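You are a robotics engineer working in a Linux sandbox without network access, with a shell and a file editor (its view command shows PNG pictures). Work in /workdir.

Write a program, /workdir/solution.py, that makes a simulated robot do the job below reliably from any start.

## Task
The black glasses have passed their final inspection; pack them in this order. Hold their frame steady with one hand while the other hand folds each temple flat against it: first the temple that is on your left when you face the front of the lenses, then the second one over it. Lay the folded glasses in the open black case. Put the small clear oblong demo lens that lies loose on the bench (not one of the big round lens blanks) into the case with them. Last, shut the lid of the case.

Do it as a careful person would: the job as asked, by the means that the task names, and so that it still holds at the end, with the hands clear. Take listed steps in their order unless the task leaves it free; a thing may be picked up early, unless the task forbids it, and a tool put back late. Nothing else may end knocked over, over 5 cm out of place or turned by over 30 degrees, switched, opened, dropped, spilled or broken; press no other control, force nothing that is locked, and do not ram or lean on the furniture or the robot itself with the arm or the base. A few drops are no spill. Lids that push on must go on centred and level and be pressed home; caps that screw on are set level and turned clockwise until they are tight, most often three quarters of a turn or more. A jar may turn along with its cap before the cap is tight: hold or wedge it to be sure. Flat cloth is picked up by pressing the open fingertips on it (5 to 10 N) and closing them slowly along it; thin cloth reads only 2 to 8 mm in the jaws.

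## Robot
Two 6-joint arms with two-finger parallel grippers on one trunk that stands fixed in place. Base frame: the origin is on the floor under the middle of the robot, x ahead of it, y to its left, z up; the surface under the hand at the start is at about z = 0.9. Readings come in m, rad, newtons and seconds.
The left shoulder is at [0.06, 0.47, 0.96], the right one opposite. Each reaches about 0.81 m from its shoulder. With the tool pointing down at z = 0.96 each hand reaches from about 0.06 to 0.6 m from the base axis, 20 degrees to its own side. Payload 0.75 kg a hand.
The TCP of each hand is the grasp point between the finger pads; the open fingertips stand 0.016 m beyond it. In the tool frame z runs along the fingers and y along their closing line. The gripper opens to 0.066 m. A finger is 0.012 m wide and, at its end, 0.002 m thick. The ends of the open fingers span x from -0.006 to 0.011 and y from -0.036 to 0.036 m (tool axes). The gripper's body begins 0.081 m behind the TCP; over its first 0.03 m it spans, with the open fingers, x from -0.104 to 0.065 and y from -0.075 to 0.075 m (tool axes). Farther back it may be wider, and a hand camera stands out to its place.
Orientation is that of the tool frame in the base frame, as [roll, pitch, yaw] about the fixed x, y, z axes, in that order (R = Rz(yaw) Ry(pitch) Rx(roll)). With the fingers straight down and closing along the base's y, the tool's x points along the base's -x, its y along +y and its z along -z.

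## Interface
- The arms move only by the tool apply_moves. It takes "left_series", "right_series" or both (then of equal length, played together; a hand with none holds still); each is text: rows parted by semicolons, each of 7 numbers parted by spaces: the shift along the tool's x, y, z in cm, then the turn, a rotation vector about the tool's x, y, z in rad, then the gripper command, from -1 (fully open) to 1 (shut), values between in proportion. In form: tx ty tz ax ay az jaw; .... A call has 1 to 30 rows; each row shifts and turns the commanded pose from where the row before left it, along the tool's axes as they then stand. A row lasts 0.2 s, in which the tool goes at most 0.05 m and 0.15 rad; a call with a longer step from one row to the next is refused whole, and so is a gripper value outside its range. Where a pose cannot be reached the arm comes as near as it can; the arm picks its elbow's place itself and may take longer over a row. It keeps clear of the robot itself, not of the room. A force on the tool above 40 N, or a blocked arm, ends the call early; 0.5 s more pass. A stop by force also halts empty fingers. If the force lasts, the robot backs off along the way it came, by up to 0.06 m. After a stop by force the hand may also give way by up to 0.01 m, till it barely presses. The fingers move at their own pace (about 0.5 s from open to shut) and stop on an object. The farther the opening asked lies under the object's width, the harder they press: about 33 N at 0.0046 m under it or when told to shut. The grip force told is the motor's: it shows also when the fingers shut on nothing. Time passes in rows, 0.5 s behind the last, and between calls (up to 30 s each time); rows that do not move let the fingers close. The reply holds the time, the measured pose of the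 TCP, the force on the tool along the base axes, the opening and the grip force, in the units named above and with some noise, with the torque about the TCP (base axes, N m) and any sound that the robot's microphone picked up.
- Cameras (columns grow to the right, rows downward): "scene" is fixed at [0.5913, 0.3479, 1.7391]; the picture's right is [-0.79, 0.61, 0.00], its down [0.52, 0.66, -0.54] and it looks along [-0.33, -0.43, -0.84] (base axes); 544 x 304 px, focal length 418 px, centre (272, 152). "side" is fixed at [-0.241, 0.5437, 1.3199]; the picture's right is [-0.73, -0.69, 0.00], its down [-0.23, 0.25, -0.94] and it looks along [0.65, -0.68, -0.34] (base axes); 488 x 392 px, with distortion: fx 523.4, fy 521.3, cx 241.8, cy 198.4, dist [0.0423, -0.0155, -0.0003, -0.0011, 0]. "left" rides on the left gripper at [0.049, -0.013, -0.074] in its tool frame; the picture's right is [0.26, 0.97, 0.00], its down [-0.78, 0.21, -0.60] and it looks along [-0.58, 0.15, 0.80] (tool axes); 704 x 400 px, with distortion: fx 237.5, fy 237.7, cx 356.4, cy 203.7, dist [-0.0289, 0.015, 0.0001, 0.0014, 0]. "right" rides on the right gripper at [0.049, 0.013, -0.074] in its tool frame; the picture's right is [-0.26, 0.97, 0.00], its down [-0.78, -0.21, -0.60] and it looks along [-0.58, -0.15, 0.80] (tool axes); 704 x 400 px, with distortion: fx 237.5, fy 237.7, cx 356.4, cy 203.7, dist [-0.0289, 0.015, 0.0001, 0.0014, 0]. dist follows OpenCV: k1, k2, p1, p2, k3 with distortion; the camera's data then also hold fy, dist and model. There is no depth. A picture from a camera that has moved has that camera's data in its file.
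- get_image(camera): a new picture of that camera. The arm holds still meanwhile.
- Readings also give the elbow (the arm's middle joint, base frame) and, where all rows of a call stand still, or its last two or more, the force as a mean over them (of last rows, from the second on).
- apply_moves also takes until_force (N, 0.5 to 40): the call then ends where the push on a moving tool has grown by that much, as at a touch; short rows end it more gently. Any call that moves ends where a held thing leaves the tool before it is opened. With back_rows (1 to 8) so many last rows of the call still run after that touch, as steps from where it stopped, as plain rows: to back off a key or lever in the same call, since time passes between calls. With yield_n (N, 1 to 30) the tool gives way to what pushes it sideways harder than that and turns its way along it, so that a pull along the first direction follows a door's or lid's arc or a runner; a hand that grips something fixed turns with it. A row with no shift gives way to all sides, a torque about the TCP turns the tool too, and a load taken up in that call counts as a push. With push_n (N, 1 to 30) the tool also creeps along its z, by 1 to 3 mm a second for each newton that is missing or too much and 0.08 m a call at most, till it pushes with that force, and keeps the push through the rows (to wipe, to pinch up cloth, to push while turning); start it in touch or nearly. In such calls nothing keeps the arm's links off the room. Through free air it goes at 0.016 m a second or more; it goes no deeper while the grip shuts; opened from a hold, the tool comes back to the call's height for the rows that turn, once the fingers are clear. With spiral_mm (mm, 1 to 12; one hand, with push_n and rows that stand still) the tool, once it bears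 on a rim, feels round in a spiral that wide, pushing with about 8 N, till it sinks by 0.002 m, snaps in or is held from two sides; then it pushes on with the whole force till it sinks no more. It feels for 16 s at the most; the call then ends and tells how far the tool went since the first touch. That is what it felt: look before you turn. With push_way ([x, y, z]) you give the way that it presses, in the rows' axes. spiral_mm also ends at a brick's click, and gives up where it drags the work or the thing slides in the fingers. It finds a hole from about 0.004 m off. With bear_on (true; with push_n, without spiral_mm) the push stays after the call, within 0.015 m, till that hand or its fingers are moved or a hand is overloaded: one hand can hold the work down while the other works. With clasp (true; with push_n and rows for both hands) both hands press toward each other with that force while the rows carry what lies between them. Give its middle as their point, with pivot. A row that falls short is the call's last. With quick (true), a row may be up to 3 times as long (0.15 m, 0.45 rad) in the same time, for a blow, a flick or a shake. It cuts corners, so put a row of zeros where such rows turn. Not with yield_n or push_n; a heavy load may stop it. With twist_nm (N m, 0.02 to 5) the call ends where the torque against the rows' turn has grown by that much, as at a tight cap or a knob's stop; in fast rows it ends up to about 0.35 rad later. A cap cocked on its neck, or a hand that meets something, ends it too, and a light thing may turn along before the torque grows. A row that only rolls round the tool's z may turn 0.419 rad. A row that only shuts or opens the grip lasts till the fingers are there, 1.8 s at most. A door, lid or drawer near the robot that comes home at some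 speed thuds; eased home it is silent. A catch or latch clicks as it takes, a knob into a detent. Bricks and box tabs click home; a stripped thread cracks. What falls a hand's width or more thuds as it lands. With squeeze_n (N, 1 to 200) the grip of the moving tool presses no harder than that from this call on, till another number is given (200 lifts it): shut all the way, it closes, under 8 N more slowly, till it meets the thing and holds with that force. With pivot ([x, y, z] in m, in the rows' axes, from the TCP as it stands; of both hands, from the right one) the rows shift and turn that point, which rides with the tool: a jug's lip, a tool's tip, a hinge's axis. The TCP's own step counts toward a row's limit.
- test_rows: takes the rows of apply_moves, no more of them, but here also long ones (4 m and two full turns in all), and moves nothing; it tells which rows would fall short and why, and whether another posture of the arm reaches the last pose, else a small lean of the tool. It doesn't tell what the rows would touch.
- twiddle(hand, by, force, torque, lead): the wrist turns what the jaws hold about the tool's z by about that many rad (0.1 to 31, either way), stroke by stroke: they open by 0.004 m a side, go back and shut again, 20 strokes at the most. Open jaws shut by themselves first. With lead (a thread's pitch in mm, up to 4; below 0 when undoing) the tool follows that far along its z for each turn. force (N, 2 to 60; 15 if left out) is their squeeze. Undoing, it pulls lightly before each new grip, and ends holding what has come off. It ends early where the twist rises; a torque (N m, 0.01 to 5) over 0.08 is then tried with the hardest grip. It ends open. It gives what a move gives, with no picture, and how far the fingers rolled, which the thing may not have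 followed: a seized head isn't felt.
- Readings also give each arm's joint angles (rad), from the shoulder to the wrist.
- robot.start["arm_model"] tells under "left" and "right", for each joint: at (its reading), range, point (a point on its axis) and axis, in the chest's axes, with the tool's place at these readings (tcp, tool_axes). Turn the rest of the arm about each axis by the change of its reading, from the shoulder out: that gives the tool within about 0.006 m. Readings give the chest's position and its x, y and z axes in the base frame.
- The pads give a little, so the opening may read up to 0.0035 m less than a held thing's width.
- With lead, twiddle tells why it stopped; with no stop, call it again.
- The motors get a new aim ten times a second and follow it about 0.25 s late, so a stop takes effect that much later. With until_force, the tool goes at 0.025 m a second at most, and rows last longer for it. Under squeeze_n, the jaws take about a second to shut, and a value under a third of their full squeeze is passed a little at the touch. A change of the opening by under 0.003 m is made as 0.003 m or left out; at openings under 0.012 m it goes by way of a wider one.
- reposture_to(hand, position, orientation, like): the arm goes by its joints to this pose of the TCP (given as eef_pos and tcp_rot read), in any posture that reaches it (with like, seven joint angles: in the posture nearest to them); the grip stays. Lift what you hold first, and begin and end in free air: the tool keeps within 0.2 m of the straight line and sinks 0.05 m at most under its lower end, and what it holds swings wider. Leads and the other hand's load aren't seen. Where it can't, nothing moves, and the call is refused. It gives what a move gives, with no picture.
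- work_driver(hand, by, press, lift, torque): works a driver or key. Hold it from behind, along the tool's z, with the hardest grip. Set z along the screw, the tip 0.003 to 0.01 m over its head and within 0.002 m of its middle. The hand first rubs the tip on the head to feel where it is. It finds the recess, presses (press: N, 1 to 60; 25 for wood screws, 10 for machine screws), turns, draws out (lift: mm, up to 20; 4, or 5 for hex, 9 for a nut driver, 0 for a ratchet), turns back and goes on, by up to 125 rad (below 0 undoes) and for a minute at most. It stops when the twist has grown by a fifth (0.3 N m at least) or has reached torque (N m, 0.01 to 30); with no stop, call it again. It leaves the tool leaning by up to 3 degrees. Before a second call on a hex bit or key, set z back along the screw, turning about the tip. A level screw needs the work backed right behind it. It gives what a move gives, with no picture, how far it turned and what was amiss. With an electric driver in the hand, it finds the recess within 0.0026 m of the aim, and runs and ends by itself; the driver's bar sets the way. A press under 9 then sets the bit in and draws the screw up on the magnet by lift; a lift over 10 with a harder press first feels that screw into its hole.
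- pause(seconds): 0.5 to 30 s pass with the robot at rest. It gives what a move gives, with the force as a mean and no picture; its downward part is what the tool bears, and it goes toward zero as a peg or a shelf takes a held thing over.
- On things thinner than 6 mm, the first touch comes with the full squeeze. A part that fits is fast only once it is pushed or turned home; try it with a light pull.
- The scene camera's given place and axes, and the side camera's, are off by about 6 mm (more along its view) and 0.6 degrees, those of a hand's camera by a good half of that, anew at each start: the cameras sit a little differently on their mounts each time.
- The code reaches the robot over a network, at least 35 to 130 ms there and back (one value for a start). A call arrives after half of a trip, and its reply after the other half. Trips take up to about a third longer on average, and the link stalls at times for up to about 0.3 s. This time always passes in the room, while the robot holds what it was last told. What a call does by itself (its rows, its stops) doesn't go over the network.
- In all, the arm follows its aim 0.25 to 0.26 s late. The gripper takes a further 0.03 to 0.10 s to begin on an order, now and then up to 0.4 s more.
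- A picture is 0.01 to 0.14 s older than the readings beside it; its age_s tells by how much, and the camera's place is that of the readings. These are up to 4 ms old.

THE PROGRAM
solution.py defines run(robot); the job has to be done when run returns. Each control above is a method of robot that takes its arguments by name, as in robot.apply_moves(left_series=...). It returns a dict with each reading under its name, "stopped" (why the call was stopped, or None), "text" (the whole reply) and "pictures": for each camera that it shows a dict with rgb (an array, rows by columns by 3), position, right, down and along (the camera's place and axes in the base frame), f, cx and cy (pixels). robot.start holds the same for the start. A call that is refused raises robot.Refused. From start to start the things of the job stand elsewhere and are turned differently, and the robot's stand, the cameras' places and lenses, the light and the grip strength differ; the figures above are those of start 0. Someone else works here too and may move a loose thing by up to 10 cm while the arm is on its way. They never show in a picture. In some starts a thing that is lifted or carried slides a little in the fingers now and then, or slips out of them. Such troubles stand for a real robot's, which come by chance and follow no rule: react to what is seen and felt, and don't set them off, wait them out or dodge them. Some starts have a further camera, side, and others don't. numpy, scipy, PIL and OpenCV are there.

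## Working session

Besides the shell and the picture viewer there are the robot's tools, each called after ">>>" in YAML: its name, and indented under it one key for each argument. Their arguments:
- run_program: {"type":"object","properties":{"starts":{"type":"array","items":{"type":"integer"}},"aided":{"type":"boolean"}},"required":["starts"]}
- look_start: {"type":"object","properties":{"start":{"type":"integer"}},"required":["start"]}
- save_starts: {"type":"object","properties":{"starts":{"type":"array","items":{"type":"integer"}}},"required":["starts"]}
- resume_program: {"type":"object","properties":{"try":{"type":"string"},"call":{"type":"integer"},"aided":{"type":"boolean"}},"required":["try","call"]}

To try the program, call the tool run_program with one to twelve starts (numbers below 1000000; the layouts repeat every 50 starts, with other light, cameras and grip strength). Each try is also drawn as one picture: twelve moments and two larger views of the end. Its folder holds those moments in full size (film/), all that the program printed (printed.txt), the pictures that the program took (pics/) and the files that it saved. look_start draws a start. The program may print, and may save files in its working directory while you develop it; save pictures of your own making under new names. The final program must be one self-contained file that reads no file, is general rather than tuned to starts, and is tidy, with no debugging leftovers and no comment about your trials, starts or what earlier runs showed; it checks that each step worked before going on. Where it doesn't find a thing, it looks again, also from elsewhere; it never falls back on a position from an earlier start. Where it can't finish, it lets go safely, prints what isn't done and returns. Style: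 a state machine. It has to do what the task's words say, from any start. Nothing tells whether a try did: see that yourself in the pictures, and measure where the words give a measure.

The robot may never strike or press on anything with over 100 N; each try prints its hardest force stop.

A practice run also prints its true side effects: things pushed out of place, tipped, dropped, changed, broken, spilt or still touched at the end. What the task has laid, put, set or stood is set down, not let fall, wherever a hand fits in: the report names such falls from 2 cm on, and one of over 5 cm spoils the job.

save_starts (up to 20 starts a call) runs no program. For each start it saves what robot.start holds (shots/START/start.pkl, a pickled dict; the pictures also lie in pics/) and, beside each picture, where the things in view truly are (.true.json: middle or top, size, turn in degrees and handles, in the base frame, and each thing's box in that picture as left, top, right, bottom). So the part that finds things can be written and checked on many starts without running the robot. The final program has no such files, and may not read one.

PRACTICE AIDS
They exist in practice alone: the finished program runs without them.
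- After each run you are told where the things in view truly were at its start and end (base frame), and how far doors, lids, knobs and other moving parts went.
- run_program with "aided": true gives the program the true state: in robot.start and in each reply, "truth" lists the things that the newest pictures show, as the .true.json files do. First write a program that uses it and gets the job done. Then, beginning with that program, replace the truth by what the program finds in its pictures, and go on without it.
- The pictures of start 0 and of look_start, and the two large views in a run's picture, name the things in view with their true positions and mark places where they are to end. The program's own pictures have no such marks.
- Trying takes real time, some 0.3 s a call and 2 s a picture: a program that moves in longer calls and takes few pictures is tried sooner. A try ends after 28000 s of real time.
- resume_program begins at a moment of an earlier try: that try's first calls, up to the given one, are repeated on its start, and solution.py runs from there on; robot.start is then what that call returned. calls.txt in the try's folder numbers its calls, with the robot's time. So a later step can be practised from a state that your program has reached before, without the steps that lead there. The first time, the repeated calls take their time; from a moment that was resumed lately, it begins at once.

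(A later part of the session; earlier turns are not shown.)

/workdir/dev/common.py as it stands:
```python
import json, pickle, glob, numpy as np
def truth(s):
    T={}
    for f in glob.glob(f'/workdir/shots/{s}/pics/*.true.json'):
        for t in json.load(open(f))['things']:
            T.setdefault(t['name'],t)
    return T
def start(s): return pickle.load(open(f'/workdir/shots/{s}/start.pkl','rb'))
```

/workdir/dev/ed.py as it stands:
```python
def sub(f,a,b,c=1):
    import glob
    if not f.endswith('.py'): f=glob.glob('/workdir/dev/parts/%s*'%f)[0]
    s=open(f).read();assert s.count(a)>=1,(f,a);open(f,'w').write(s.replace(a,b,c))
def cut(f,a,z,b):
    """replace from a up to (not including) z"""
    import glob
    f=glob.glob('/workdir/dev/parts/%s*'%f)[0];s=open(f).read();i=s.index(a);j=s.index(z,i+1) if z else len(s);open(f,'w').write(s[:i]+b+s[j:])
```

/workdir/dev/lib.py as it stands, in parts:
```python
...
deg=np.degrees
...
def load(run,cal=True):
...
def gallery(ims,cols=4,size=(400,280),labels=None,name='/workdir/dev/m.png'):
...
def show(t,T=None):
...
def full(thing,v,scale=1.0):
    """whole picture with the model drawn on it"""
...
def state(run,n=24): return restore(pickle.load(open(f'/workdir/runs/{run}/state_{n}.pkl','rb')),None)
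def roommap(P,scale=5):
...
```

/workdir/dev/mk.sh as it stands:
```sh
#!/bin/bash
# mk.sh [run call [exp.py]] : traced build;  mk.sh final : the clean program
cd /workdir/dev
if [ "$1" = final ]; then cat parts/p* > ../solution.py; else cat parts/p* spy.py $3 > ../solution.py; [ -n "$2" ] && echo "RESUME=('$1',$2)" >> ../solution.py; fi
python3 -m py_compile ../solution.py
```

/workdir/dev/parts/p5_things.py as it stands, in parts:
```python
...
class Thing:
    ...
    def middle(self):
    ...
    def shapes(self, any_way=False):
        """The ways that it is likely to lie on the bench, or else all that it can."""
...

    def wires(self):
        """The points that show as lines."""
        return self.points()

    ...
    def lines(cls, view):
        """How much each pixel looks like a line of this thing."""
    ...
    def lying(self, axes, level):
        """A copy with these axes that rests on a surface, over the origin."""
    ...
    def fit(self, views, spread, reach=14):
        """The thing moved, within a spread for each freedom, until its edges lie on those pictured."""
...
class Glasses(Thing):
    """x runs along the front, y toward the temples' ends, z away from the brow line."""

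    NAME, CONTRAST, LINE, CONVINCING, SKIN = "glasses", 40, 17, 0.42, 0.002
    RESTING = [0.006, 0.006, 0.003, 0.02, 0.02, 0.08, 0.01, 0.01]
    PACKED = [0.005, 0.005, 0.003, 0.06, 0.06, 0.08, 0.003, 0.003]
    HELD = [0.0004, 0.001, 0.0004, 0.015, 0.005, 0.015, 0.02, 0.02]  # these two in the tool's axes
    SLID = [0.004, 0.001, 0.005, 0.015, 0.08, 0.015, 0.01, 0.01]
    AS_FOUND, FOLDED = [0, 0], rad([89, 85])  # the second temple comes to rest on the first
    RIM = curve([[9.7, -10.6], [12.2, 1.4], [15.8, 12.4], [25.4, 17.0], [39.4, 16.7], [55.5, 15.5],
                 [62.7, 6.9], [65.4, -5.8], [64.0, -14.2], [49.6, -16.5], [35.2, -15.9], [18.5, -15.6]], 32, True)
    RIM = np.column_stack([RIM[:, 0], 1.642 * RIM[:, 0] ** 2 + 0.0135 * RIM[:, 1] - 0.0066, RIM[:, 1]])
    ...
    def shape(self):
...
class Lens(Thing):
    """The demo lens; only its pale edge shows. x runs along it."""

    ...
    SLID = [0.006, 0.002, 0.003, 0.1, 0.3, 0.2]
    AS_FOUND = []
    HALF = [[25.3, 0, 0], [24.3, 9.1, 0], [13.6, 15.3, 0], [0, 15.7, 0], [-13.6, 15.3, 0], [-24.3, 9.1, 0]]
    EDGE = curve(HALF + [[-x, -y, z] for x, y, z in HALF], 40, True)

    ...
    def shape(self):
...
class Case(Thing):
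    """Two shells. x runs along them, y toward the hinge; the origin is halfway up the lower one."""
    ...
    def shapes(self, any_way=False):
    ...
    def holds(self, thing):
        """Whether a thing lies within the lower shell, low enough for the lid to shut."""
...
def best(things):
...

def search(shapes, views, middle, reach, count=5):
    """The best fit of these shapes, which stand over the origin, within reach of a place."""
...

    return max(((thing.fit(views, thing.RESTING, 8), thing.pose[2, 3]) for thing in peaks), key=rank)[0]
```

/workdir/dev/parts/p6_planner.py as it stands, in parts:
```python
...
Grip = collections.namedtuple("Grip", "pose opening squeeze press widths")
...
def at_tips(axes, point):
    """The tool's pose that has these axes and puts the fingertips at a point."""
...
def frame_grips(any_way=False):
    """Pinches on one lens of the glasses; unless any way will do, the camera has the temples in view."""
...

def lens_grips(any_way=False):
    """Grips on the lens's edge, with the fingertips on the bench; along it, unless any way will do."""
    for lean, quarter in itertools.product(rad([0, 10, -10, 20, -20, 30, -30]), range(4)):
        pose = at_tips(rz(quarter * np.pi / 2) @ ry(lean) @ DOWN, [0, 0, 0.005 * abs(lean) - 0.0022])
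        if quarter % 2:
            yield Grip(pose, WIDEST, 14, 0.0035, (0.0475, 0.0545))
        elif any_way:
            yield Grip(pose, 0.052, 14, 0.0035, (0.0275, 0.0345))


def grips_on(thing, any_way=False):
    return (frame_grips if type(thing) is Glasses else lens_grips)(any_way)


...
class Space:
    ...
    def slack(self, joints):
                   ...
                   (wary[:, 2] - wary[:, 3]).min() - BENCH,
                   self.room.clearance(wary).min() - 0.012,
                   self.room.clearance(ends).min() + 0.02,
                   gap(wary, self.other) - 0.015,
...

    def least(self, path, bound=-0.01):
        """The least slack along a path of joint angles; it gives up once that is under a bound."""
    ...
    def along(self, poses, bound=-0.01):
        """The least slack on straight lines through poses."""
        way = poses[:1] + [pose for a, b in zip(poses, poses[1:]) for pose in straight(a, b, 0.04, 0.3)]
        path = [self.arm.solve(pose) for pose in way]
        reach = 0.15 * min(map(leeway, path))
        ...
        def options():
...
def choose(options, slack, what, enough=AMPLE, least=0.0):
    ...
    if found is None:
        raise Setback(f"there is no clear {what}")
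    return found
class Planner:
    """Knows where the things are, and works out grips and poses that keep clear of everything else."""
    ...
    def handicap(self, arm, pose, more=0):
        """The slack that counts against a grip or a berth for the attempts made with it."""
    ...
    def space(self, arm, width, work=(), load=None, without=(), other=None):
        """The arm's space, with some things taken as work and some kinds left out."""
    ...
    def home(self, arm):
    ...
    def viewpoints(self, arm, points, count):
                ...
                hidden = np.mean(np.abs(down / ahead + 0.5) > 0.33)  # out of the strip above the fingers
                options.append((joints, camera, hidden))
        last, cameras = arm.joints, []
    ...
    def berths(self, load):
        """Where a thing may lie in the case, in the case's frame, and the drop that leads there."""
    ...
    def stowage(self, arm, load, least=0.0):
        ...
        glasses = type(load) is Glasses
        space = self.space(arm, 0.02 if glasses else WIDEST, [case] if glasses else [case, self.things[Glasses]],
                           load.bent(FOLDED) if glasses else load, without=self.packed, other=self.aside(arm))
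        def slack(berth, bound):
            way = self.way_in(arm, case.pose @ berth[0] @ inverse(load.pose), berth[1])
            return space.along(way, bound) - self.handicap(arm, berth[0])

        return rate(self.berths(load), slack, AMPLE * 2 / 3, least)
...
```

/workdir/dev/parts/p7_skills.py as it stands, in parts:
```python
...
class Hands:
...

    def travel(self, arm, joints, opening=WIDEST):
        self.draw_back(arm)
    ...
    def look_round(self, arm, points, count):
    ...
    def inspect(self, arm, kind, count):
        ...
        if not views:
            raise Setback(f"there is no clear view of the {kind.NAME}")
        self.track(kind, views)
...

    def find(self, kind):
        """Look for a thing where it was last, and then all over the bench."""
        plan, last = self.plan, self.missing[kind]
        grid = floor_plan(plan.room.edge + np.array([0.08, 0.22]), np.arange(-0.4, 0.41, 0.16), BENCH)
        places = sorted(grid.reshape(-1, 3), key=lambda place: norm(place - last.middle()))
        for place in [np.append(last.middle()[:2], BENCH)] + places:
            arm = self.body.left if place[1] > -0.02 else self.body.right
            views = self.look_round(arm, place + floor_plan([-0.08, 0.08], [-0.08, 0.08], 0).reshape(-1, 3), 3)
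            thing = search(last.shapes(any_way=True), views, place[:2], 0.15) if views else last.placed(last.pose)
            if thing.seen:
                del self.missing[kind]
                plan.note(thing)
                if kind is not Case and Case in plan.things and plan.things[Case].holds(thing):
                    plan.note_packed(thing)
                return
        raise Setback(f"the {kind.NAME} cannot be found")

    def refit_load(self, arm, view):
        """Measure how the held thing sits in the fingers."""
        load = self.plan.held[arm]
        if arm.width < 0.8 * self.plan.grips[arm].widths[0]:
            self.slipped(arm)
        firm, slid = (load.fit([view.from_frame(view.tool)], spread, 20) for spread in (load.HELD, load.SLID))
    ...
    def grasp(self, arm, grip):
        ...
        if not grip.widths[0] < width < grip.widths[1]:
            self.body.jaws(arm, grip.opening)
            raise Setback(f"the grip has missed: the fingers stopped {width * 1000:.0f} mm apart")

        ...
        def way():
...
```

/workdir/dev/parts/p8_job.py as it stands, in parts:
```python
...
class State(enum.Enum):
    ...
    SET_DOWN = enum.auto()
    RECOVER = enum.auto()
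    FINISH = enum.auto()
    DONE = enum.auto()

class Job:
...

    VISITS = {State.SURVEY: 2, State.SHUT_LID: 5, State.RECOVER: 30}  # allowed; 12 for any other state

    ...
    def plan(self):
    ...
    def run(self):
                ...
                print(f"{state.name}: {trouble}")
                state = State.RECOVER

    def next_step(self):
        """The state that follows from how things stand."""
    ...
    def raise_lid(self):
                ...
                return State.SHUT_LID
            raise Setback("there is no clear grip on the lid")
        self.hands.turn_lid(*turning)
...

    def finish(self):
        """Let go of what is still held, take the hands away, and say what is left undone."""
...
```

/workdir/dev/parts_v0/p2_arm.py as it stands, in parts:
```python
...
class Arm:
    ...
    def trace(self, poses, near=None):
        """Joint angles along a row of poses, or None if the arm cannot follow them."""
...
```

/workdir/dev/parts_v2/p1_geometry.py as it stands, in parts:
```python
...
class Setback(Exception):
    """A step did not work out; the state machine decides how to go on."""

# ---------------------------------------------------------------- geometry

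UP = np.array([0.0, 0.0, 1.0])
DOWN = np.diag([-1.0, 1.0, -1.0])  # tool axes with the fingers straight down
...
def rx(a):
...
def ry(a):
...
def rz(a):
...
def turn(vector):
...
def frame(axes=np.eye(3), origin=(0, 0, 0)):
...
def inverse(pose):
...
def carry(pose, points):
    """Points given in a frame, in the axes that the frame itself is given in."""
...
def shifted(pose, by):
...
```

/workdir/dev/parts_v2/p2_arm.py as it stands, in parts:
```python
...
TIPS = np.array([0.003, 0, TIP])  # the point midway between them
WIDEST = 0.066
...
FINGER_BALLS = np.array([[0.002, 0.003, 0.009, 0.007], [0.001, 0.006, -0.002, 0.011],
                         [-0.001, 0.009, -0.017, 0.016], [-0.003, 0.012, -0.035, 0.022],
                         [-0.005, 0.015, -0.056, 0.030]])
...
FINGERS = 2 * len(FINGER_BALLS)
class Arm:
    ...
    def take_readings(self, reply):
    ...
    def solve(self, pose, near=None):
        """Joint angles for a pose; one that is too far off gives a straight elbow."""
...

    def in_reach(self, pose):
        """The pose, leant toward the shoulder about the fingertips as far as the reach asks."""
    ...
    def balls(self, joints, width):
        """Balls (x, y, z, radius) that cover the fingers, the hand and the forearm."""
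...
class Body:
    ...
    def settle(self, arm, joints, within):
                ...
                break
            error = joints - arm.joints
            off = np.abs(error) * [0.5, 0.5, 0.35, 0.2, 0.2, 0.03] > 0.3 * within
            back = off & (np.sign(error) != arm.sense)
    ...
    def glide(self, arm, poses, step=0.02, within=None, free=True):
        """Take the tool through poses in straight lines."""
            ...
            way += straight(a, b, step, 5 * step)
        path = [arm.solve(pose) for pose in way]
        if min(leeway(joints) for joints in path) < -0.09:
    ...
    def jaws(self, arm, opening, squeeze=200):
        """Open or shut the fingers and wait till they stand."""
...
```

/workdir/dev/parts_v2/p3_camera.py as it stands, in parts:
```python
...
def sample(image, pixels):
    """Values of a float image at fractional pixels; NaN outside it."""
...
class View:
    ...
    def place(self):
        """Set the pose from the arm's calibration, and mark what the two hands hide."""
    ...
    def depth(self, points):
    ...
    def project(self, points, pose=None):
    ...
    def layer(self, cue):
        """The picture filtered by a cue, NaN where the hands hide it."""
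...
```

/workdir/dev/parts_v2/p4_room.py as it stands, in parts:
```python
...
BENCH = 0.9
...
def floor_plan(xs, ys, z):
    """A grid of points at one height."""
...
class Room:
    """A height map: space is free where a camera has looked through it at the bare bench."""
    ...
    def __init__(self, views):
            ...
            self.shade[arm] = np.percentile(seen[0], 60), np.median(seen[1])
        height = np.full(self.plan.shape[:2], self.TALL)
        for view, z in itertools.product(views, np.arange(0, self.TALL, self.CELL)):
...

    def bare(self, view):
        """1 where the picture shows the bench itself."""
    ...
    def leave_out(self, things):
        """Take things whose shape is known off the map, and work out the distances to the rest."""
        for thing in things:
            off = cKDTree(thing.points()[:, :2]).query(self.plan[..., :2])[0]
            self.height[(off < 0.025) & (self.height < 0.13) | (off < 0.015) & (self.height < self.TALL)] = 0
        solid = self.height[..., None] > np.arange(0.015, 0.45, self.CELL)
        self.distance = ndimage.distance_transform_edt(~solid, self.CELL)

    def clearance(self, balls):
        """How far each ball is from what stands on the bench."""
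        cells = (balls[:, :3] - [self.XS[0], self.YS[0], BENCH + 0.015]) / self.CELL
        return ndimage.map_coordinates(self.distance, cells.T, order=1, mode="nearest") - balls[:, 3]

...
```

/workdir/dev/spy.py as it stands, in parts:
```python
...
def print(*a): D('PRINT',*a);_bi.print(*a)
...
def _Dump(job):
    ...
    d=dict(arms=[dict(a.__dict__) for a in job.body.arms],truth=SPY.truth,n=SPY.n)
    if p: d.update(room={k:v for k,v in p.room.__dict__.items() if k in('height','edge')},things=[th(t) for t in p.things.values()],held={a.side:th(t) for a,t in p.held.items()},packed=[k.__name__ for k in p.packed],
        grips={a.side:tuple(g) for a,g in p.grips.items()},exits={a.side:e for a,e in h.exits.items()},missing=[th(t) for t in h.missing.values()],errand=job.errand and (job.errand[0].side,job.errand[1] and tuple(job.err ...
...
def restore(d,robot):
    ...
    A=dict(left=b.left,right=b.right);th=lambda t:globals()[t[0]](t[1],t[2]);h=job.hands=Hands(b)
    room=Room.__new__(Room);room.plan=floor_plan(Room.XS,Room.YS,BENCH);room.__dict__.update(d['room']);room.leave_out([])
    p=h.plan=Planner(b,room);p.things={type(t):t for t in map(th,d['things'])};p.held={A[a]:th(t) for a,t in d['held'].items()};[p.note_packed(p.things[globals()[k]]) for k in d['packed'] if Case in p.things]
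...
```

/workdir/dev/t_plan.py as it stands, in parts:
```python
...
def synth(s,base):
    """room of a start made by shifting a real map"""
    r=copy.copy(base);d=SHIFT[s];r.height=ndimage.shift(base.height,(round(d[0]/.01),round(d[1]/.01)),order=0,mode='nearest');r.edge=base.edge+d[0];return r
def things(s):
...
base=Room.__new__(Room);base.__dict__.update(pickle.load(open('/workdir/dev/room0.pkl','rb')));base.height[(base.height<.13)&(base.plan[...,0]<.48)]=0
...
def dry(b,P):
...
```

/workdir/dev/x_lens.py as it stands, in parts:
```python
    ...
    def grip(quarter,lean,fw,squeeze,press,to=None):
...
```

```bash
cd /workdir/dev; python3 - <<'E'
from ed import *
# 1 lens grips
cut('p6','def lens_grips(','def grips_on','''def lens_grips(any_way=False):
    """Grips on the lens's edge, with the fingertips on the bench; along it, unless any way will do."""
    for lean, quarter in itertools.product(rad([0, 10, -10, 20, -20, 30, -30]), range(4)):
        # A leaning finger meets the thin lens with its lower corner only, so that is what is aimed.
        tips = [-np.clip(0.024 * lean, -0.0085, 0.0085), 0, 0.0067 * np.sin(abs(lean)) - 0.0022]
        pose = frame(rz(quarter * np.pi / 2)) @ at_tips(ry(lean) @ DOWN, tips)
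        if quarter % 2:
            yield Grip(pose, WIDEST, 14, 0.0035, (0.0475, 0.0545))
        elif any_way:
            yield Grip(pose, 0.052, 14, 0.0035, (0.0275, 0.0345))


''')
# 2 miss
sub('p7','''            self.body.jaws(arm, grip.opening)
            raise Setback(f"the grip''','''            self.body.glide(arm, [shifted(arm.pose, 2 * grip.press * UP)])
            self.body.jaws(arm, grip.opening)
            raise Setback(f"the grip''')
# 3 unwrap
sub('p2','''    def in_reach(self, pose):''','''    def trace(self, poses):
        """Joint angles for a run of poses; no joint jumps by a whole turn."""
        return list(np.unwrap([self.solve(pose) for pose in poses], axis=0))

    def in_reach(self, pose):''')
sub('p2','path = [arm.solve(pose) for pose in way]','path = arm.trace([arm.pose] + way)[1:]')
sub('p6','path = [self.arm.solve(pose) for pose in way]','path = self.arm.trace(way)')
# 4 room
cut('p4','        height = np.full(self.plan.shape[:2], self.TALL)','    def bare(','''        self.margin = 0.012  # how far the hands stay from what is on the map
        self.carved = np.full(self.plan.shape[:2], self.TALL)
        self.carve(views)
        self.edge = self.XS[np.argmax((self.carved[:, np.abs(self.YS) < 0.25] == 0).mean(1) > 0.5)]
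        self.leave_out([])

    def carve(self, views):
        for view, z in itertools.product(views, np.arange(0, self.TALL, self.CELL)):
            higher = self.carved > z
            points = self.plan[higher] + z * UP
            free = (sample(view.layer(self.bare), view.project(points)) > 0.99) & (view.depth(points) > 0.02)
            self.carved[higher] = np.where(free, z, self.carved[higher])

''')
cut('p4','        for thing in things:','        solid = ','''        for thing in things:
            off = cKDTree(thing.points()[:, :2]).query(self.plan[..., :2])[0]
            under = ndimage.binary_fill_holes(off < 0.01)
            self.carved[under | (off < 0.025) & (self.carved < 0.13)] = 0
        self.height = ndimage.grey_closing(ndimage.grey_opening(self.carved, 2), 3)
        self.height[self.XS < self.edge + 0.05] = 0
''')
sub('p4','''"""How far each ball is from what stands on the bench."""''','''"""How far each ball is from what stands on the bench, beyond the margin."""''')
sub('p4','''mode="nearest") - balls[:, 3]''','''mode="nearest") - balls[:, 3] - self.margin''')
sub('p6','self.room.clearance(wary).min() - 0.012','self.room.clearance(wary).min()')
sub('p6','self.room.clearance(ends).min() + 0.02','self.room.clearance(ends).min() + 0.032')
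sub('p1','''# ---------------------------------------------------------------- geometry''','''class Blocked(Setback):
    """There is no room for a step, as far as is known."""


# ---------------------------------------------------------------- geometry''')
sub('p6','raise Setback(f"there is no clear {what}")','raise Blocked(f"there is no clear {what}")')
sub('p8','raise Setback("there is no clear grip on the lid")','raise Blocked("there is no clear grip on the lid")')
sub('p7','raise Setback(f"there is no clear view','raise Blocked(f"there is no clear view')
sub('p8','''    RECOVER = enum.auto()
''','''    RECOVER = enum.auto()
    LOOK_AGAIN = enum.auto()
''')
sub('p8','''                state = State.RECOVER

''','''                state = State.LOOK_AGAIN if isinstance(trouble, Blocked) else State.RECOVER

''')
sub('p8','State.SHUT_LID: 5,','State.SHUT_LID: 5, State.LOOK_AGAIN: 5,')
sub('p8','''    def finish(self):''','''    def look_again(self):
        """Map the bench round the things from close by, and make do with a narrower margin."""
        room = self.plan.room
        room.margin = max(room.margin - 0.004, 0.0)
        for thing in list(self.plan.things.values()):
            if type(thing) not in self.plan.packed:
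                room.carve(self.hands.look_round(self.hands.nearest(thing.middle()), thing.points(), 3))
        room.leave_out(self.plan.things.values())
        return State.RECOVER

    def finish(self):''')
sub('p7','''            arm = self.body.left if place[1] > -0.02 else self.body.right
''','''            arm = self.nearest(place)
''')
sub('p7','''    def travel(self''','''    def nearest(self, place):
        return self.body.left if place[1] > -0.02 else self.body.right

    def travel(self''')
# 6 load over the bench
sub('p6','''                options.append((joints, camera, hidden))''','''                beyond_edge = arm in self.held and pose[0, 3] < self.room.edge + 0.04
                options.append((joints, camera, hidden + beyond_edge))''')
sub('spy.py',"if k in('height','edge')","if k in('height','edge','carved','margin')")
sub('spy.py',"d.update(room=","d.update(shade={a.side:v for a,v in p.room.shade.items()},room=")
sub('spy.py',"room.__dict__.update(d['room']);","room.margin=.012;room.carved=d['room']['height'];room.shade={A[a]:v for a,v in d.get('shade',{}).items()};room.__dict__.update(d['room']);")
sub('t_plan.py',"r.edge=base.edge+d[0];","r.edge=base.edge+d[0];r.carved=r.height;r.margin=.012;")
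E
cat > t_real.py <<'E'
# dry plans in the rooms that real surveys gave
from t_plan import *
def real(run,V=None):
    L,b,V=load(run);j=state(run);P=Planner(b,Room(V[:16]));P.things=j.plan.things;P.room.leave_out(P.things.values())
    for a in b.arms: a.read=P.home(a)-a.zero;a.width=WIDEST
    return b,P
if __name__=='__main__':
    ims=[]
    for r in sys.argv[1:]:
        b,P=real(r);ims.append(roommap(P));t=time.time();print(r,dry(b,P),'%.0fs'%(time.time()-t))
    gallery(ims,2,(550,275),sys.argv[1:])
E
python3 - <<'E'
from lib import *
g=list(lens_grips())[4];print(g.pose,carry(g.pose,TIPS))
E
python3 t_real.py 022_start{5,11,36,9,7,8}
```

```text
[[-0.     -1.      0.      0.    ]
 [-0.9848  0.      0.1736  0.0043]
 [-0.1736  0.     -0.9848  0.0155]
 [ 0.      0.      0.      1.    ]] [ 0.      0.0042 -0.001 ]
022_start5 l34/6 st12 z1.00 sw12 | r0/12>(0.33 -0.00 20) l0/12 sw12 | lid 76 phi 45 c-36 push 0 2s
022_start11 r0/12>(0.39 -0.00 -100) l0/12 st12 z0.95 sw12 | r30/5>(0.39 -0.00 -100) l10/12 sw12 | lid 76 phi 45 c0 push 0 3s
022_start36 right 20 l24/12 st12 z0.95 sw12 | r10/12>(0.41 -0.00 -20) l20/12 sw12 | lid 76 phi 45 c27 push 20 2s
022_start9 l0/12 st12 z0.95 sw12 | r20/12>(0.38 -0.00 140) l10/12 sw12 | lid 76 phi 14 c0 push 0 3s
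022_start7 l12/12 st12 z1.00 sw12 | r0/12>(0.33 -0.00 -160) l0/11 sw12 | lid 76 phi 14 c-36 push 20 3s
022_start8 l0/12 st12 z0.95 sw12 | r0/12>(0.33 -0.00 140) l0/12 sw12 | lid 76 phi 45 c0 push 0 3s
```

```bash
cd /workdir/dev; python3 - <<'E'
from lib import *
j=state('022_start12',92);P=j.plan;c=P.things[Case];tree=cKDTree(carry(inverse(c.pose),c.points()))
def val(pose,w):
    f=FINGER_BALLS+[0,w/2,0,0];f=np.vstack([f,f*[1,-1,1,1]]);return (tree.query(carry(pose,f[:,:3]))[0]-f[:,3]).min()*1e3
l=P.things[Lens];B=list(P.berths(l));print(B[0][0][:3,3])
for g in list(lens_grips())[::2]:
    print('lens',[ '%3.0f:%3.0f'%(deg(np.arcsin((b[0]@g.pose)[1,2])),val(b[0]@g.pose,WIDEST)) for b in B[:10:2]])
gl=P.things[Glasses];B=list(P.berths(gl))
for g in list(frame_grips()):
    print('gl lean %3.0f x%3.0f'%(deg(np.arcsin(g.pose[0,2])),g.pose[0,3]*1e3),[ '%3.0f'%(val(b[0]@g.pose,.018)) for b in B])
E
```

```text
[0.     0.006  0.0047]
lens ['  0: 15', ' 10: 18', '-10: 11', ' 20: 21', '-20:  6']
lens ['-10: 14', '  0: 19', '-20: 10', ' 10: 22', '-30:  5']
lens [' 10: 15', ' 20: 18', ' -0: 12', ' 30: 20', '-10:  8']
lens ['-20: 13', '-10: 17', '-30:  8', ' -0: 21', '-40:  3']
lens [' 20: 14', ' 30: 16', ' 10: 11', ' 40: 17', '  0:  8']
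lens ['-30:  8', '-20: 13', '-40:  3', '-10: 17', '-50: -3']
lens [' 30: 15', ' 40: 17', ' 20: 14', ' 50: 12', ' 10: 11']
gl lean   0 x-38 ['  4', '  3', '  0', ' -0', '  6', '  5', ' -3', ' -3', '  8', '  7']
gl lean   0 x 38 ['  4', '  3', '  0', ' -0', '  6', '  5', ' -3', ' -3', '  8', '  7']
gl lean -12 x-37 ['  4', '  3', '  0', ' -0', '  6', '  5', ' -3', ' -3', '  9', '  7']
gl lean -12 x 39 ['  3', '  2', '  0', ' -1', '  6', '  5', ' -3', ' -3', '  8', '  7']
gl lean  12 x-39 ['  3', '  2', '  0', ' -1', '  6', '  5', ' -3', ' -3', '  8', '  7']
gl lean  12 x 37 ['  4', '  3', '  0', ' -0', '  6', '  5', ' -3', ' -3', '  9', '  7']
gl lean -24 x-35 ['  4', '  3', '  1', ' -0', '  7', '  5', ' -2', ' -3', '  9', '  7']
gl lean -24 x 40 ['  3', '  2', '  0', ' -1', '  6', '  5', ' -3', ' -4', '  8', '  7']
gl lean  24 x-40 ['  3', '  2', '  0', ' -1', '  6', '  5', ' -3', ' -4', '  8', '  7']
gl lean  24 x 35 ['  4', '  3', '  1', ' -0', '  7', '  5', ' -2', ' -3', '  9', '  7']
gl lean -34 x-34 ['  3', '  3', '  0', ' -0', '  7', '  5', ' -3', ' -3', '  9', '  8']
gl lean -34 x 41 ['  2', '  1', ' -1', ' -2', '  6', '  4', ' -3', ' -5', '  8', '  7']
gl lean  34 x-41 ['  2', '  1', ' -1', ' -2', '  6', '  4', ' -3', ' -5', '  8', '  7']
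gl lean  34 x 34 ['  3', '  3', '  0', ' -0', '  7', '  5', ' -3', ' -3', '  9', '  8']
```

```bash
cd /workdir/dev; python3 - <<'E'
from lib import *
for run,n in(('022_start12',92),('022_start5',286),('021_start4',127)):
  j=state(run,n);P=j.plan;c=P.things[Case];tree=cKDTree(carry(inverse(c.pose),np.vstack([c.points(),P.things[Glasses].points()])))
  def val(pose,w):
    f=FINGER_BALLS+[0,w/2,0,0];f=np.vstack([f,f*[1,-1,1,1]]);return (tree.query(carry(pose,f[:,:3]))[0]-f[:,3]).min()*1e3
  l=Lens(np.eye(4));B=list(P.berths(l));print(B[0][0][:3,3],P.packed[Glasses].pose[:3,3])
  for g in list(lens_grips())[::2]:
    print('lens',[ '%3.0f:%3.0f'%(deg(np.arcsin((b[0]@g.pose)[1,2])),val(b[0]@g.pose,.051)) for b in B[:10:2]])
E
```

```text
[0.     0.006  0.0047] [-0.0021 -0.0114  0.0057]
lens ['  0: 11', ' 10:  8', '-10: 11', ' 20:  3', '-20:  6']
lens ['-10: 11', '  0:  9', '-20: 10', ' 10:  4', '-30:  5']
lens [' 10: 12', ' 20:  7', ' -0: 12', ' 30:  2', '-10:  8']
lens ['-20: 10', '-10:  7', '-30:  8', ' -0:  5', '-40:  3']
lens [' 20: 10', ' 30:  6', ' 10: 11', ' 40:  1', '  0:  8']
lens ['-30:  8', '-20: 10', '-40:  3', '-10:  7', '-50: -2']
lens [' 30:  6', ' 40:  1', ' 20: 10', ' 50: -4', ' 10: 11']
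[0.     0.012  0.0026] [-0.0021 -0.0096  0.0043]
lens ['  0: 10', ' 10: 11', '-10:  6', ' 20:  6', '-20:  1']
lens ['-10:  9', '  0: 11', '-20:  5', ' 10:  7', '-30:  0']
lens [' 10:  9', ' 20: 10', ' -0:  6', ' 30:  5', '-10:  3']
lens ['-20:  7', '-10: 11', '-30:  3', ' -0:  8', '-40: -1']
lens [' 20:  8', ' 30:  8', ' 10:  5', ' 40:  3', '  0:  2']
lens ['-30:  3', '-20:  7', '-40: -1', '-10: 10', '-50: -6']
lens [' 30:  8', ' 40:  3', ' 20:  8', ' 50: -2', ' 10:  5']
[ 0.     -0.012   0.0054] [-0.0021  0.0115  0.0063]
lens ['  0:  9', ' 10: 11', '-10:  4', ' 20:  9', '-20: -2']
lens ['-10:  7', '  0: 11', '-20:  2', ' 10:  8', '-30: -3']
lens [' 10: 11', ' 20: 12', ' -0:  6', ' 30: 10', '-10:  0']
lens ['-20:  6', '-10: 10', '-30:  1', ' -0:  7', '-40: -4']
lens [' 20: 10', ' 30: 13', ' 10:  7', ' 40:  9', '  0:  2']
lens ['-30:  1', '-20:  6', '-40: -4', '-10: 10', '-50:-10']
lens [' 30: 13', ' 40:  9', ' 20: 10', ' 50:  5', ' 10:  7']
```

```bash
cd /workdir/dev; python3 - <<'E'
from lib import *
for run,n in(('022_start5',286),('021_start4',127)):
  j=state(run,n);P=j.plan;c=P.things[Case];tree=cKDTree(carry(inverse(c.pose),np.vstack([c.points(),P.things[Glasses].points()])))
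  def val(pose,w):
    f=FINGER_BALLS+[0,w/2,0,0];f=np.vstack([f,f*[1,-1,1,1]]);return min((tree.query(carry(pose,f[:,:3])+h*UP)[0]-f[:,3]).min()*1e3 for h in(0,.01,.02,.03))
  l=Lens(np.eye(4));B=list(P.berths(l));print(B[0][0][:3,3],P.packed[Glasses].pose[:3,3])
  for g in list(lens_grips())[::2]:
    print('lens',[ '%3.0f:%3.0f'%(deg(np.arcsin((b[0]@g.pose)[1,2])),val(b[0]@g.pose,.051)) for b in B[:10:2]])
E
```

```text
[0.     0.012  0.0026] [-0.0021 -0.0096  0.0043]
lens ['  0: 10', ' 10: 11', '-10:  6', ' 20:  6', '-20:  1']
lens ['-10:  9', '  0: 11', '-20:  5', ' 10:  7', '-30:  0']
lens [' 10:  9', ' 20: 10', ' -0:  6', ' 30:  5', '-10:  3']
lens ['-20:  7', '-10: 11', '-30:  3', ' -0:  8', '-40: -1']
lens [' 20:  8', ' 30:  8', ' 10:  5', ' 40:  3', '  0:  2']
lens ['-30:  3', '-20:  7', '-40: -1', '-10: 10', '-50: -6']
lens [' 30:  8', ' 40:  3', ' 20:  8', ' 50: -2', ' 10:  5']
[ 0.     -0.012   0.0054] [-0.0021  0.0115  0.0063]
lens ['  0:  9', ' 10: 11', '-10:  4', ' 20:  9', '-20: -2']
lens ['-10:  7', '  0: 11', '-20:  2', ' 10:  8', '-30: -3']
lens [' 10: 11', ' 20: 12', ' -0:  6', ' 30: 10', '-10:  0']
lens ['-20:  6', '-10: 10', '-30:  1', ' -0:  7', '-40: -4']
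lens [' 20: 10', ' 30: 13', ' 10:  7', ' 40:  9', '  0:  2']
lens ['-30:  1', '-20:  6', '-40: -4', '-10: 10', '-50:-10']
lens [' 30: 13', ' 40:  9', ' 20: 10', ' 50:  5', ' 10:  7']
```

```bash
cd /workdir/dev; python3 - <<'E'
from lib import *
L=pickle.load(open('/workdir/runs/022_start5/log.pkl','rb'));j=state('022_start5',299);P=j.plan;arm=j.body.left;c=P.things[Case]
for n in(294,297,314,330):
    r=[l for l in L['log'] if l[0]==n][0][3];arm.take_readings(r);B=arm.balls(arm.joints,arm.width)
    print(n,'tips in case',(carry(inverse(c.pose),carry(arm.pose,TIPS))*1e3).round(),(c.pose[:3,:3].T@arm.pose[:3,:3]).round(2).tolist(),r['left_force'],r['left_wrist_torque'])
    for name,t in(('case',c),('gl',P.things[Glasses])):
        d=cKDTree(t.points()).query(B[:,:3])[0]-B[:,3];print(' ',name,d.argmin(),(d.min()*1e3).round(1))
    z=B[:,2]-B[:,3]-.9;print('  bench',z.argmin(),(z.min()*1e3).round(1),(B[z.argmin()]*1e3).round())
L,b,V=load('022_start5');gallery([v.rgb for v in V if v.n in(295,301)]+[cv2.imread(f)[...,::-1] for f in sorted(glob.glob('/workdir/runs/022_start5/film/*'))[7:9]],2,(600,340))
E
```

```text
294 tips in case [ 2. 12. 37.] [[-0.0, 1.0, -0.0], [0.65, 0.0, 0.76], [0.76, -0.0, -0.65]] [-9.2, 7.7, 2.0] [-0.04, 0.25, -0.38]
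  case 3 29.0
  gl 6 17.4
  bench 25 39.3 [334. 286. 968.  29.]
297 tips in case [ 1. 15. 25.] [[0.0, 1.0, 0.02], [0.52, -0.02, 0.86], [0.86, 0.0, -0.52]] [-1.4, -1.9, 24.0] [-0.41, 0.48, -0.6]
  case 8 9.5
  gl 7 0.9
  bench 26 4.4 [352. 294. 933.  29.]
314 tips in case [-2. 12. 19.] [[-0.0, 1.0, 0.02], [0.67, -0.01, 0.74], [0.74, 0.01, -0.67]] [-3.6, 1.2, 29.9] [-0.28, 0.87, 0.52]
  case 8 12.8
  gl 7 0.8
  bench 26 26.6 [353. 296. 956.  29.]
330 tips in case [-2. 12. 19.] [[0.0, 1.0, 0.01], [0.68, -0.01, 0.73], [0.73, 0.01, -0.68]] [-7.9, 7.4, 30.5] [-0.53, 1.38, 0.0]
  case 8 12.8
  gl 7 0.7
  bench 26 27.3 [353. 296. 956.  29.]
```

View /workdir/dev/m.png

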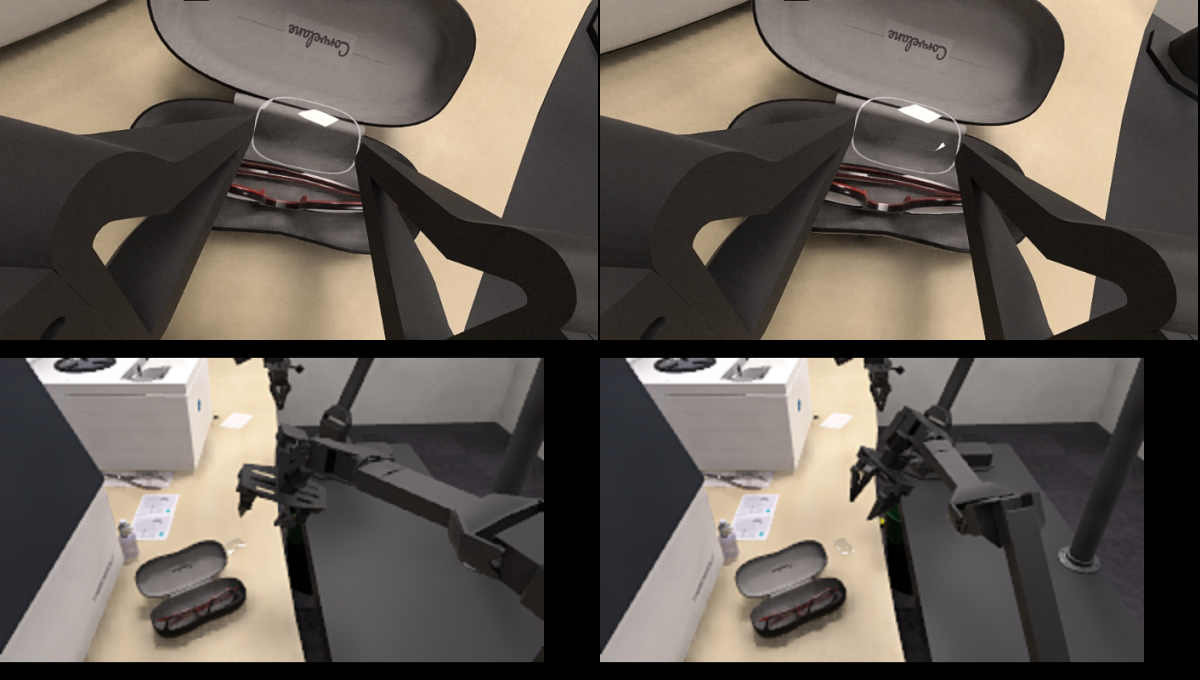

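```bash
cd /workdir/dev; python3 - <<'E'
from ed import *
sub('p6','''    def least(self, path''','''    def finger_room(self, pose):
        """How far the fingers are from all things, the work included."""
        fingers = self.arm.balls(self.arm.solve(pose), self.width)[:FINGERS]
        return (self.all.query(fingers[:, :3])[0] - fingers[:, 3]).min()

    def least(self, path''')
sub('p6','''            return space.along(way, bound) - self.handicap(arm, berth[0])
''','''            beside = space.finger_room(way[-1]) + (0.006 if glasses else -0.002)
            return beside if beside <= bound else min(beside, space.along(way, bound)) - self.handicap(arm, berth[0])
''')
sub('p6','''space = self.space(arm, 0.02 if glasses else WIDEST, [case]''','''space = self.space(arm, 0.018 if glasses else WIDEST, [case]''')
sub('p2','''            error = joints - arm.joints
''','''            if distance > 0.009 and before is not None:
                raise Setback(f"the {arm.side} hand is held up")
            error = joints - arm.joints
''')
sub('p5','''    def wires(self):
        """The points that show as lines."""''','''    def perches(self):
        """The ways that it can lie once it has fallen into or onto the case."""
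        return [self.lying(rx(tilt), BENCH + rise) for tilt, rise in itertools.product(self.TILTS, self.RISES)]

    def wires(self):
        """The points that show as lines."""''')
sub('p5','''    AS_FOUND, FOLDED =''','''    TILTS, RISES = rad([0, 30, -30, 60, -60, 90, -90, 180]), (0.004, 0.02)
    AS_FOUND, FOLDED =''')
sub('p5','''    AS_FOUND = []
''','''    TILTS, RISES = rad([0, 25]), (0.004, 0.014, 0.024, 0.034)
    AS_FOUND = []
''')
sub('p5','def search(shapes, views, middle, reach, count=5):','def search(shapes, views, middle, reach, count=5, spread=None):')
sub('p5','thing.fit(views, thing.RESTING, 8)','thing.fit(views, spread or thing.RESTING, 8)')
cut('p7','    def find(','    def refit_load','''    def find(self, kind):
        """Look for a thing where it was last, and then all over the bench."""
        plan, last = self.plan, self.missing[kind]
        case = plan.things.get(Case)
        grid = floor_plan(plan.room.edge + np.array([0.08, 0.22]), np.arange(-0.4, 0.41, 0.16), BENCH)
        places = sorted(grid.reshape(-1, 3), key=lambda place: norm(place - last.middle()))
        for place in [np.append(last.middle()[:2], BENCH)] + places:
            views = self.look_round(self.nearest(place),
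                                    place + floor_plan([-0.08, 0.08], [-0.08, 0.08], 0).reshape(-1, 3), 3)
            if not views:
                continue
            thing = search(last.shapes(any_way=True), views, place[:2], 0.15)
            if case and norm(case.middle() - place) < 0.15:
                fallen = search(last.perches(), views, case.middle()[:2], 0.08, 3, kind.PACKED)
                thing = best([thing, fallen]) if fallen.seen else thing
            if thing.seen:
                del self.missing[kind]
                (plan.note_packed if case and thing.ready and case.holds(thing) else plan.note)(thing)
                return
        raise Setback(f"the {kind.NAME} cannot be found")

''')
E
cat > t_fall.py <<'E'
from lib import *
import time
L,b,V=load('022_start5');j=state('022_start5',351);c=j.plan.things[Case];l=Lens(np.eye(4))
W=[v for v in V if v.n>351]
print([v.n for v in W][:12])
for k in range(0,12,3):
    w=W[k:k+3];t=time.time();a=search(l.shapes(),w,c.middle()[:2],.15);f=search(l.perches(),w,c.middle()[:2],.08,3,l.PACKED);print(show(a),'|',show(f),c.holds(f),w[0].truth['demo lens']['centre'],'%.1f'%(time.time()-t))
# false alarms: the case holds the glasses only
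W=[v for v in V if 95<v.n<=103][-3:];f=search(l.perches(),W,c.middle()[:2],.08,3,l.PACKED);print('none',show(f))
for r in('022_start12','022_start9','022_start8','022_start7','022_start6','021_start4','021_start2'):
    L,b,V=load(r);F=[f for f in L['fits'] if f[2]=='Case' and len(f[5])==3]
    for f in F:
        w=[v for v in V if v.n in f[5]];c=Case(f[3],f[4]);x=search(l.perches(),w,c.middle()[:2],.08,3,l.PACKED);print(r,f[0],show(x),'true',w[0].truth['demo lens']['centre'],w[0].truth['demo lens']['tilt'])
E
python3 t_fall.py; python3 t_real.py 022_start{5,11,36,9,7,8}
```

```text
[353, 355, 357, 359, 361, 363, 365, 367, 369, 371, 373, 375]
[398.1 151.  909.6] rot [ 0.  -0.2 15.8] ang [] sup 0.32 n 240 | [397.2 151.6 913.6] rot [   9.5  -44.4 -149. ] ang [] sup 0.75 n 240 True [0.4, 0.154, 0.914] 0.5
[403.2 151.7 904.5] rot [ 0.1 -0.6 21.8] ang [] sup 0.34 n 240 | [397.3 151.9 912.8] rot [   9.9  -44.1 -149.3] ang [] sup 0.69 n 240 True [0.4, 0.154, 0.914] 0.5
[455.2 202.7 902.4] rot [   0.2   -0.1 -162.3] ang [] sup 0.24 n 188 | [460.9 194.4 931.2] rot [-15.9  -8.9  54.2] ang [] sup 0.29 n 180 True [0.4, 0.154, 0.914] 0.5
[398.1 155.5 905.1] rot [   0.2    0.  -166.6] ang [] sup 0.29 n 166 | [397.1 151.5 913.8] rot [   9.3  -44.9 -149. ] ang [] sup 0.67 n 168 True [0.4, 0.154, 0.914] 0.5
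none [438.4 197.4 903.1] rot [  -9.6   48.6 -152.5] ang [] sup 0.29 n 238
022_start12 92 [362.8 153.3 919.7] rot [ -0.8  31.9 136.6] ang [] sup 0.27 n 240 true [0.392, -0.151, 0.902] 0
022_start12 148 [365.6 162.6 911.2] rot [ 21.9  -5.8 -32.5] ang [] sup 0.64 n 240 true [0.362, 0.162, 0.911] 22
022_start9 85 [416.6 288.5 924.8] rot [ -13.8   17.3 -114.5] ang [] sup 0.30 n 240 true [0.428, -0.222, 0.902] 0
022_start9 167 [415.1 265.9 910.4] rot [11.3  3.7 66.1] ang [] sup 0.46 n 240 true [0.414, 0.266, 0.91] 18
022_start8 84 [436.1 249.1 917.4] rot [ 23.9  11.2 148.2] ang [] sup 0.23 n 240 true [0.383, -0.188, 0.902] 0
022_start8 142 [382.3 233.4 908.8] rot [ 21.3  -2.2 -10.3] ang [] sup 0.76 n 240 true [0.387, 0.232, 0.911] 21
022_start7 82 [506.6 163.1 946.1] rot [16.8 33.4 73.7] ang [] sup 0.24 n 240 true [0.366, -0.296, 0.902] 0
022_start7 136 [441.1 168.8 908.4] rot [   2.9  -31.2 -166.9] ang [] sup 0.65 n 240 true [0.439, 0.166, 0.911] 22
022_start6 86 [329.  206.3 924. ] rot [  1.9  27.5 112.7] ang [] sup 0.35 n 240 true [0.427, -0.152, 0.902] 0
022_start6 172 [343.8 195.7 910.2] rot [ -7.4   5.6 -49.1] ang [] sup 0.52 n 240 true [0.345, 0.196, 0.911] 20
021_start4 83 [419.6 184.6 914.4] rot [ 25.3 -18.  -75.7] ang [] sup 0.22 n 240 true [0.427, -0.267, 0.902] 0
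021_start4 146 [376.9 140.1 912. ] rot [ 15.6 -14.2 -92.3] ang [] sup 0.60 n 240 true [0.377, 0.141, 0.911] 19
021_start2 84 [413.8 132.7 936.7] rot [15.5 20.1 47.3] ang [] sup 0.34 n 240 true [0.346, -0.166, 0.902] 0
021_start2 137 [462.6 125.5 907. ] rot [16.9  7.6 53. ] ang [] sup 0.65 n 240 true [0.463, 0.124, 0.911] 19
022_start5 l34/6 st12 z1.00 sw12 | r0/12>(0.33 -0.00 20) l0/12 sw12 | lid 76 phi 45 c-36 push 0 3s
022_start11 r0/12>(0.39 -0.00 -100) l0/12 st12 z0.95 sw12 | r30/5>(0.39 -0.00 -100) l10/12 sw12 | lid 76 phi 45 c0 push 0 3s
022_start36 right 20 l24/12 st12 z0.95 sw12 | r10/12>(0.41 -0.00 -20) l20/12 sw12 | lid 76 phi 45 c27 push 20 2s
022_start9 l0/12 st12 z0.95 sw12 | r20/12>(0.38 -0.00 140) l20/12 sw8 | lid 76 phi 14 c0 push 0 3s
022_start7 l12/12 st12 z1.00 sw12 | r0/12>(0.33 -0.00 180) l10/12 sw12 | lid 76 phi 14 c-36 push 20 3s
022_start8 l0/12 st12 z0.95 sw12 | r0/12>(0.33 -0.00 140) l10/12 sw12 | lid 76 phi 45 c0 push 0 3s
```

```bash
cd /workdir/dev; python3 - <<'E'
from ed import *
sub('p7','thing = best([thing, fallen]) if fallen.seen else thing','thing = best([thing, fallen]) if fallen.support > 1.15 * kind.CONVINCING else thing')
E
./mk.sh
```

```text
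(no output)
```

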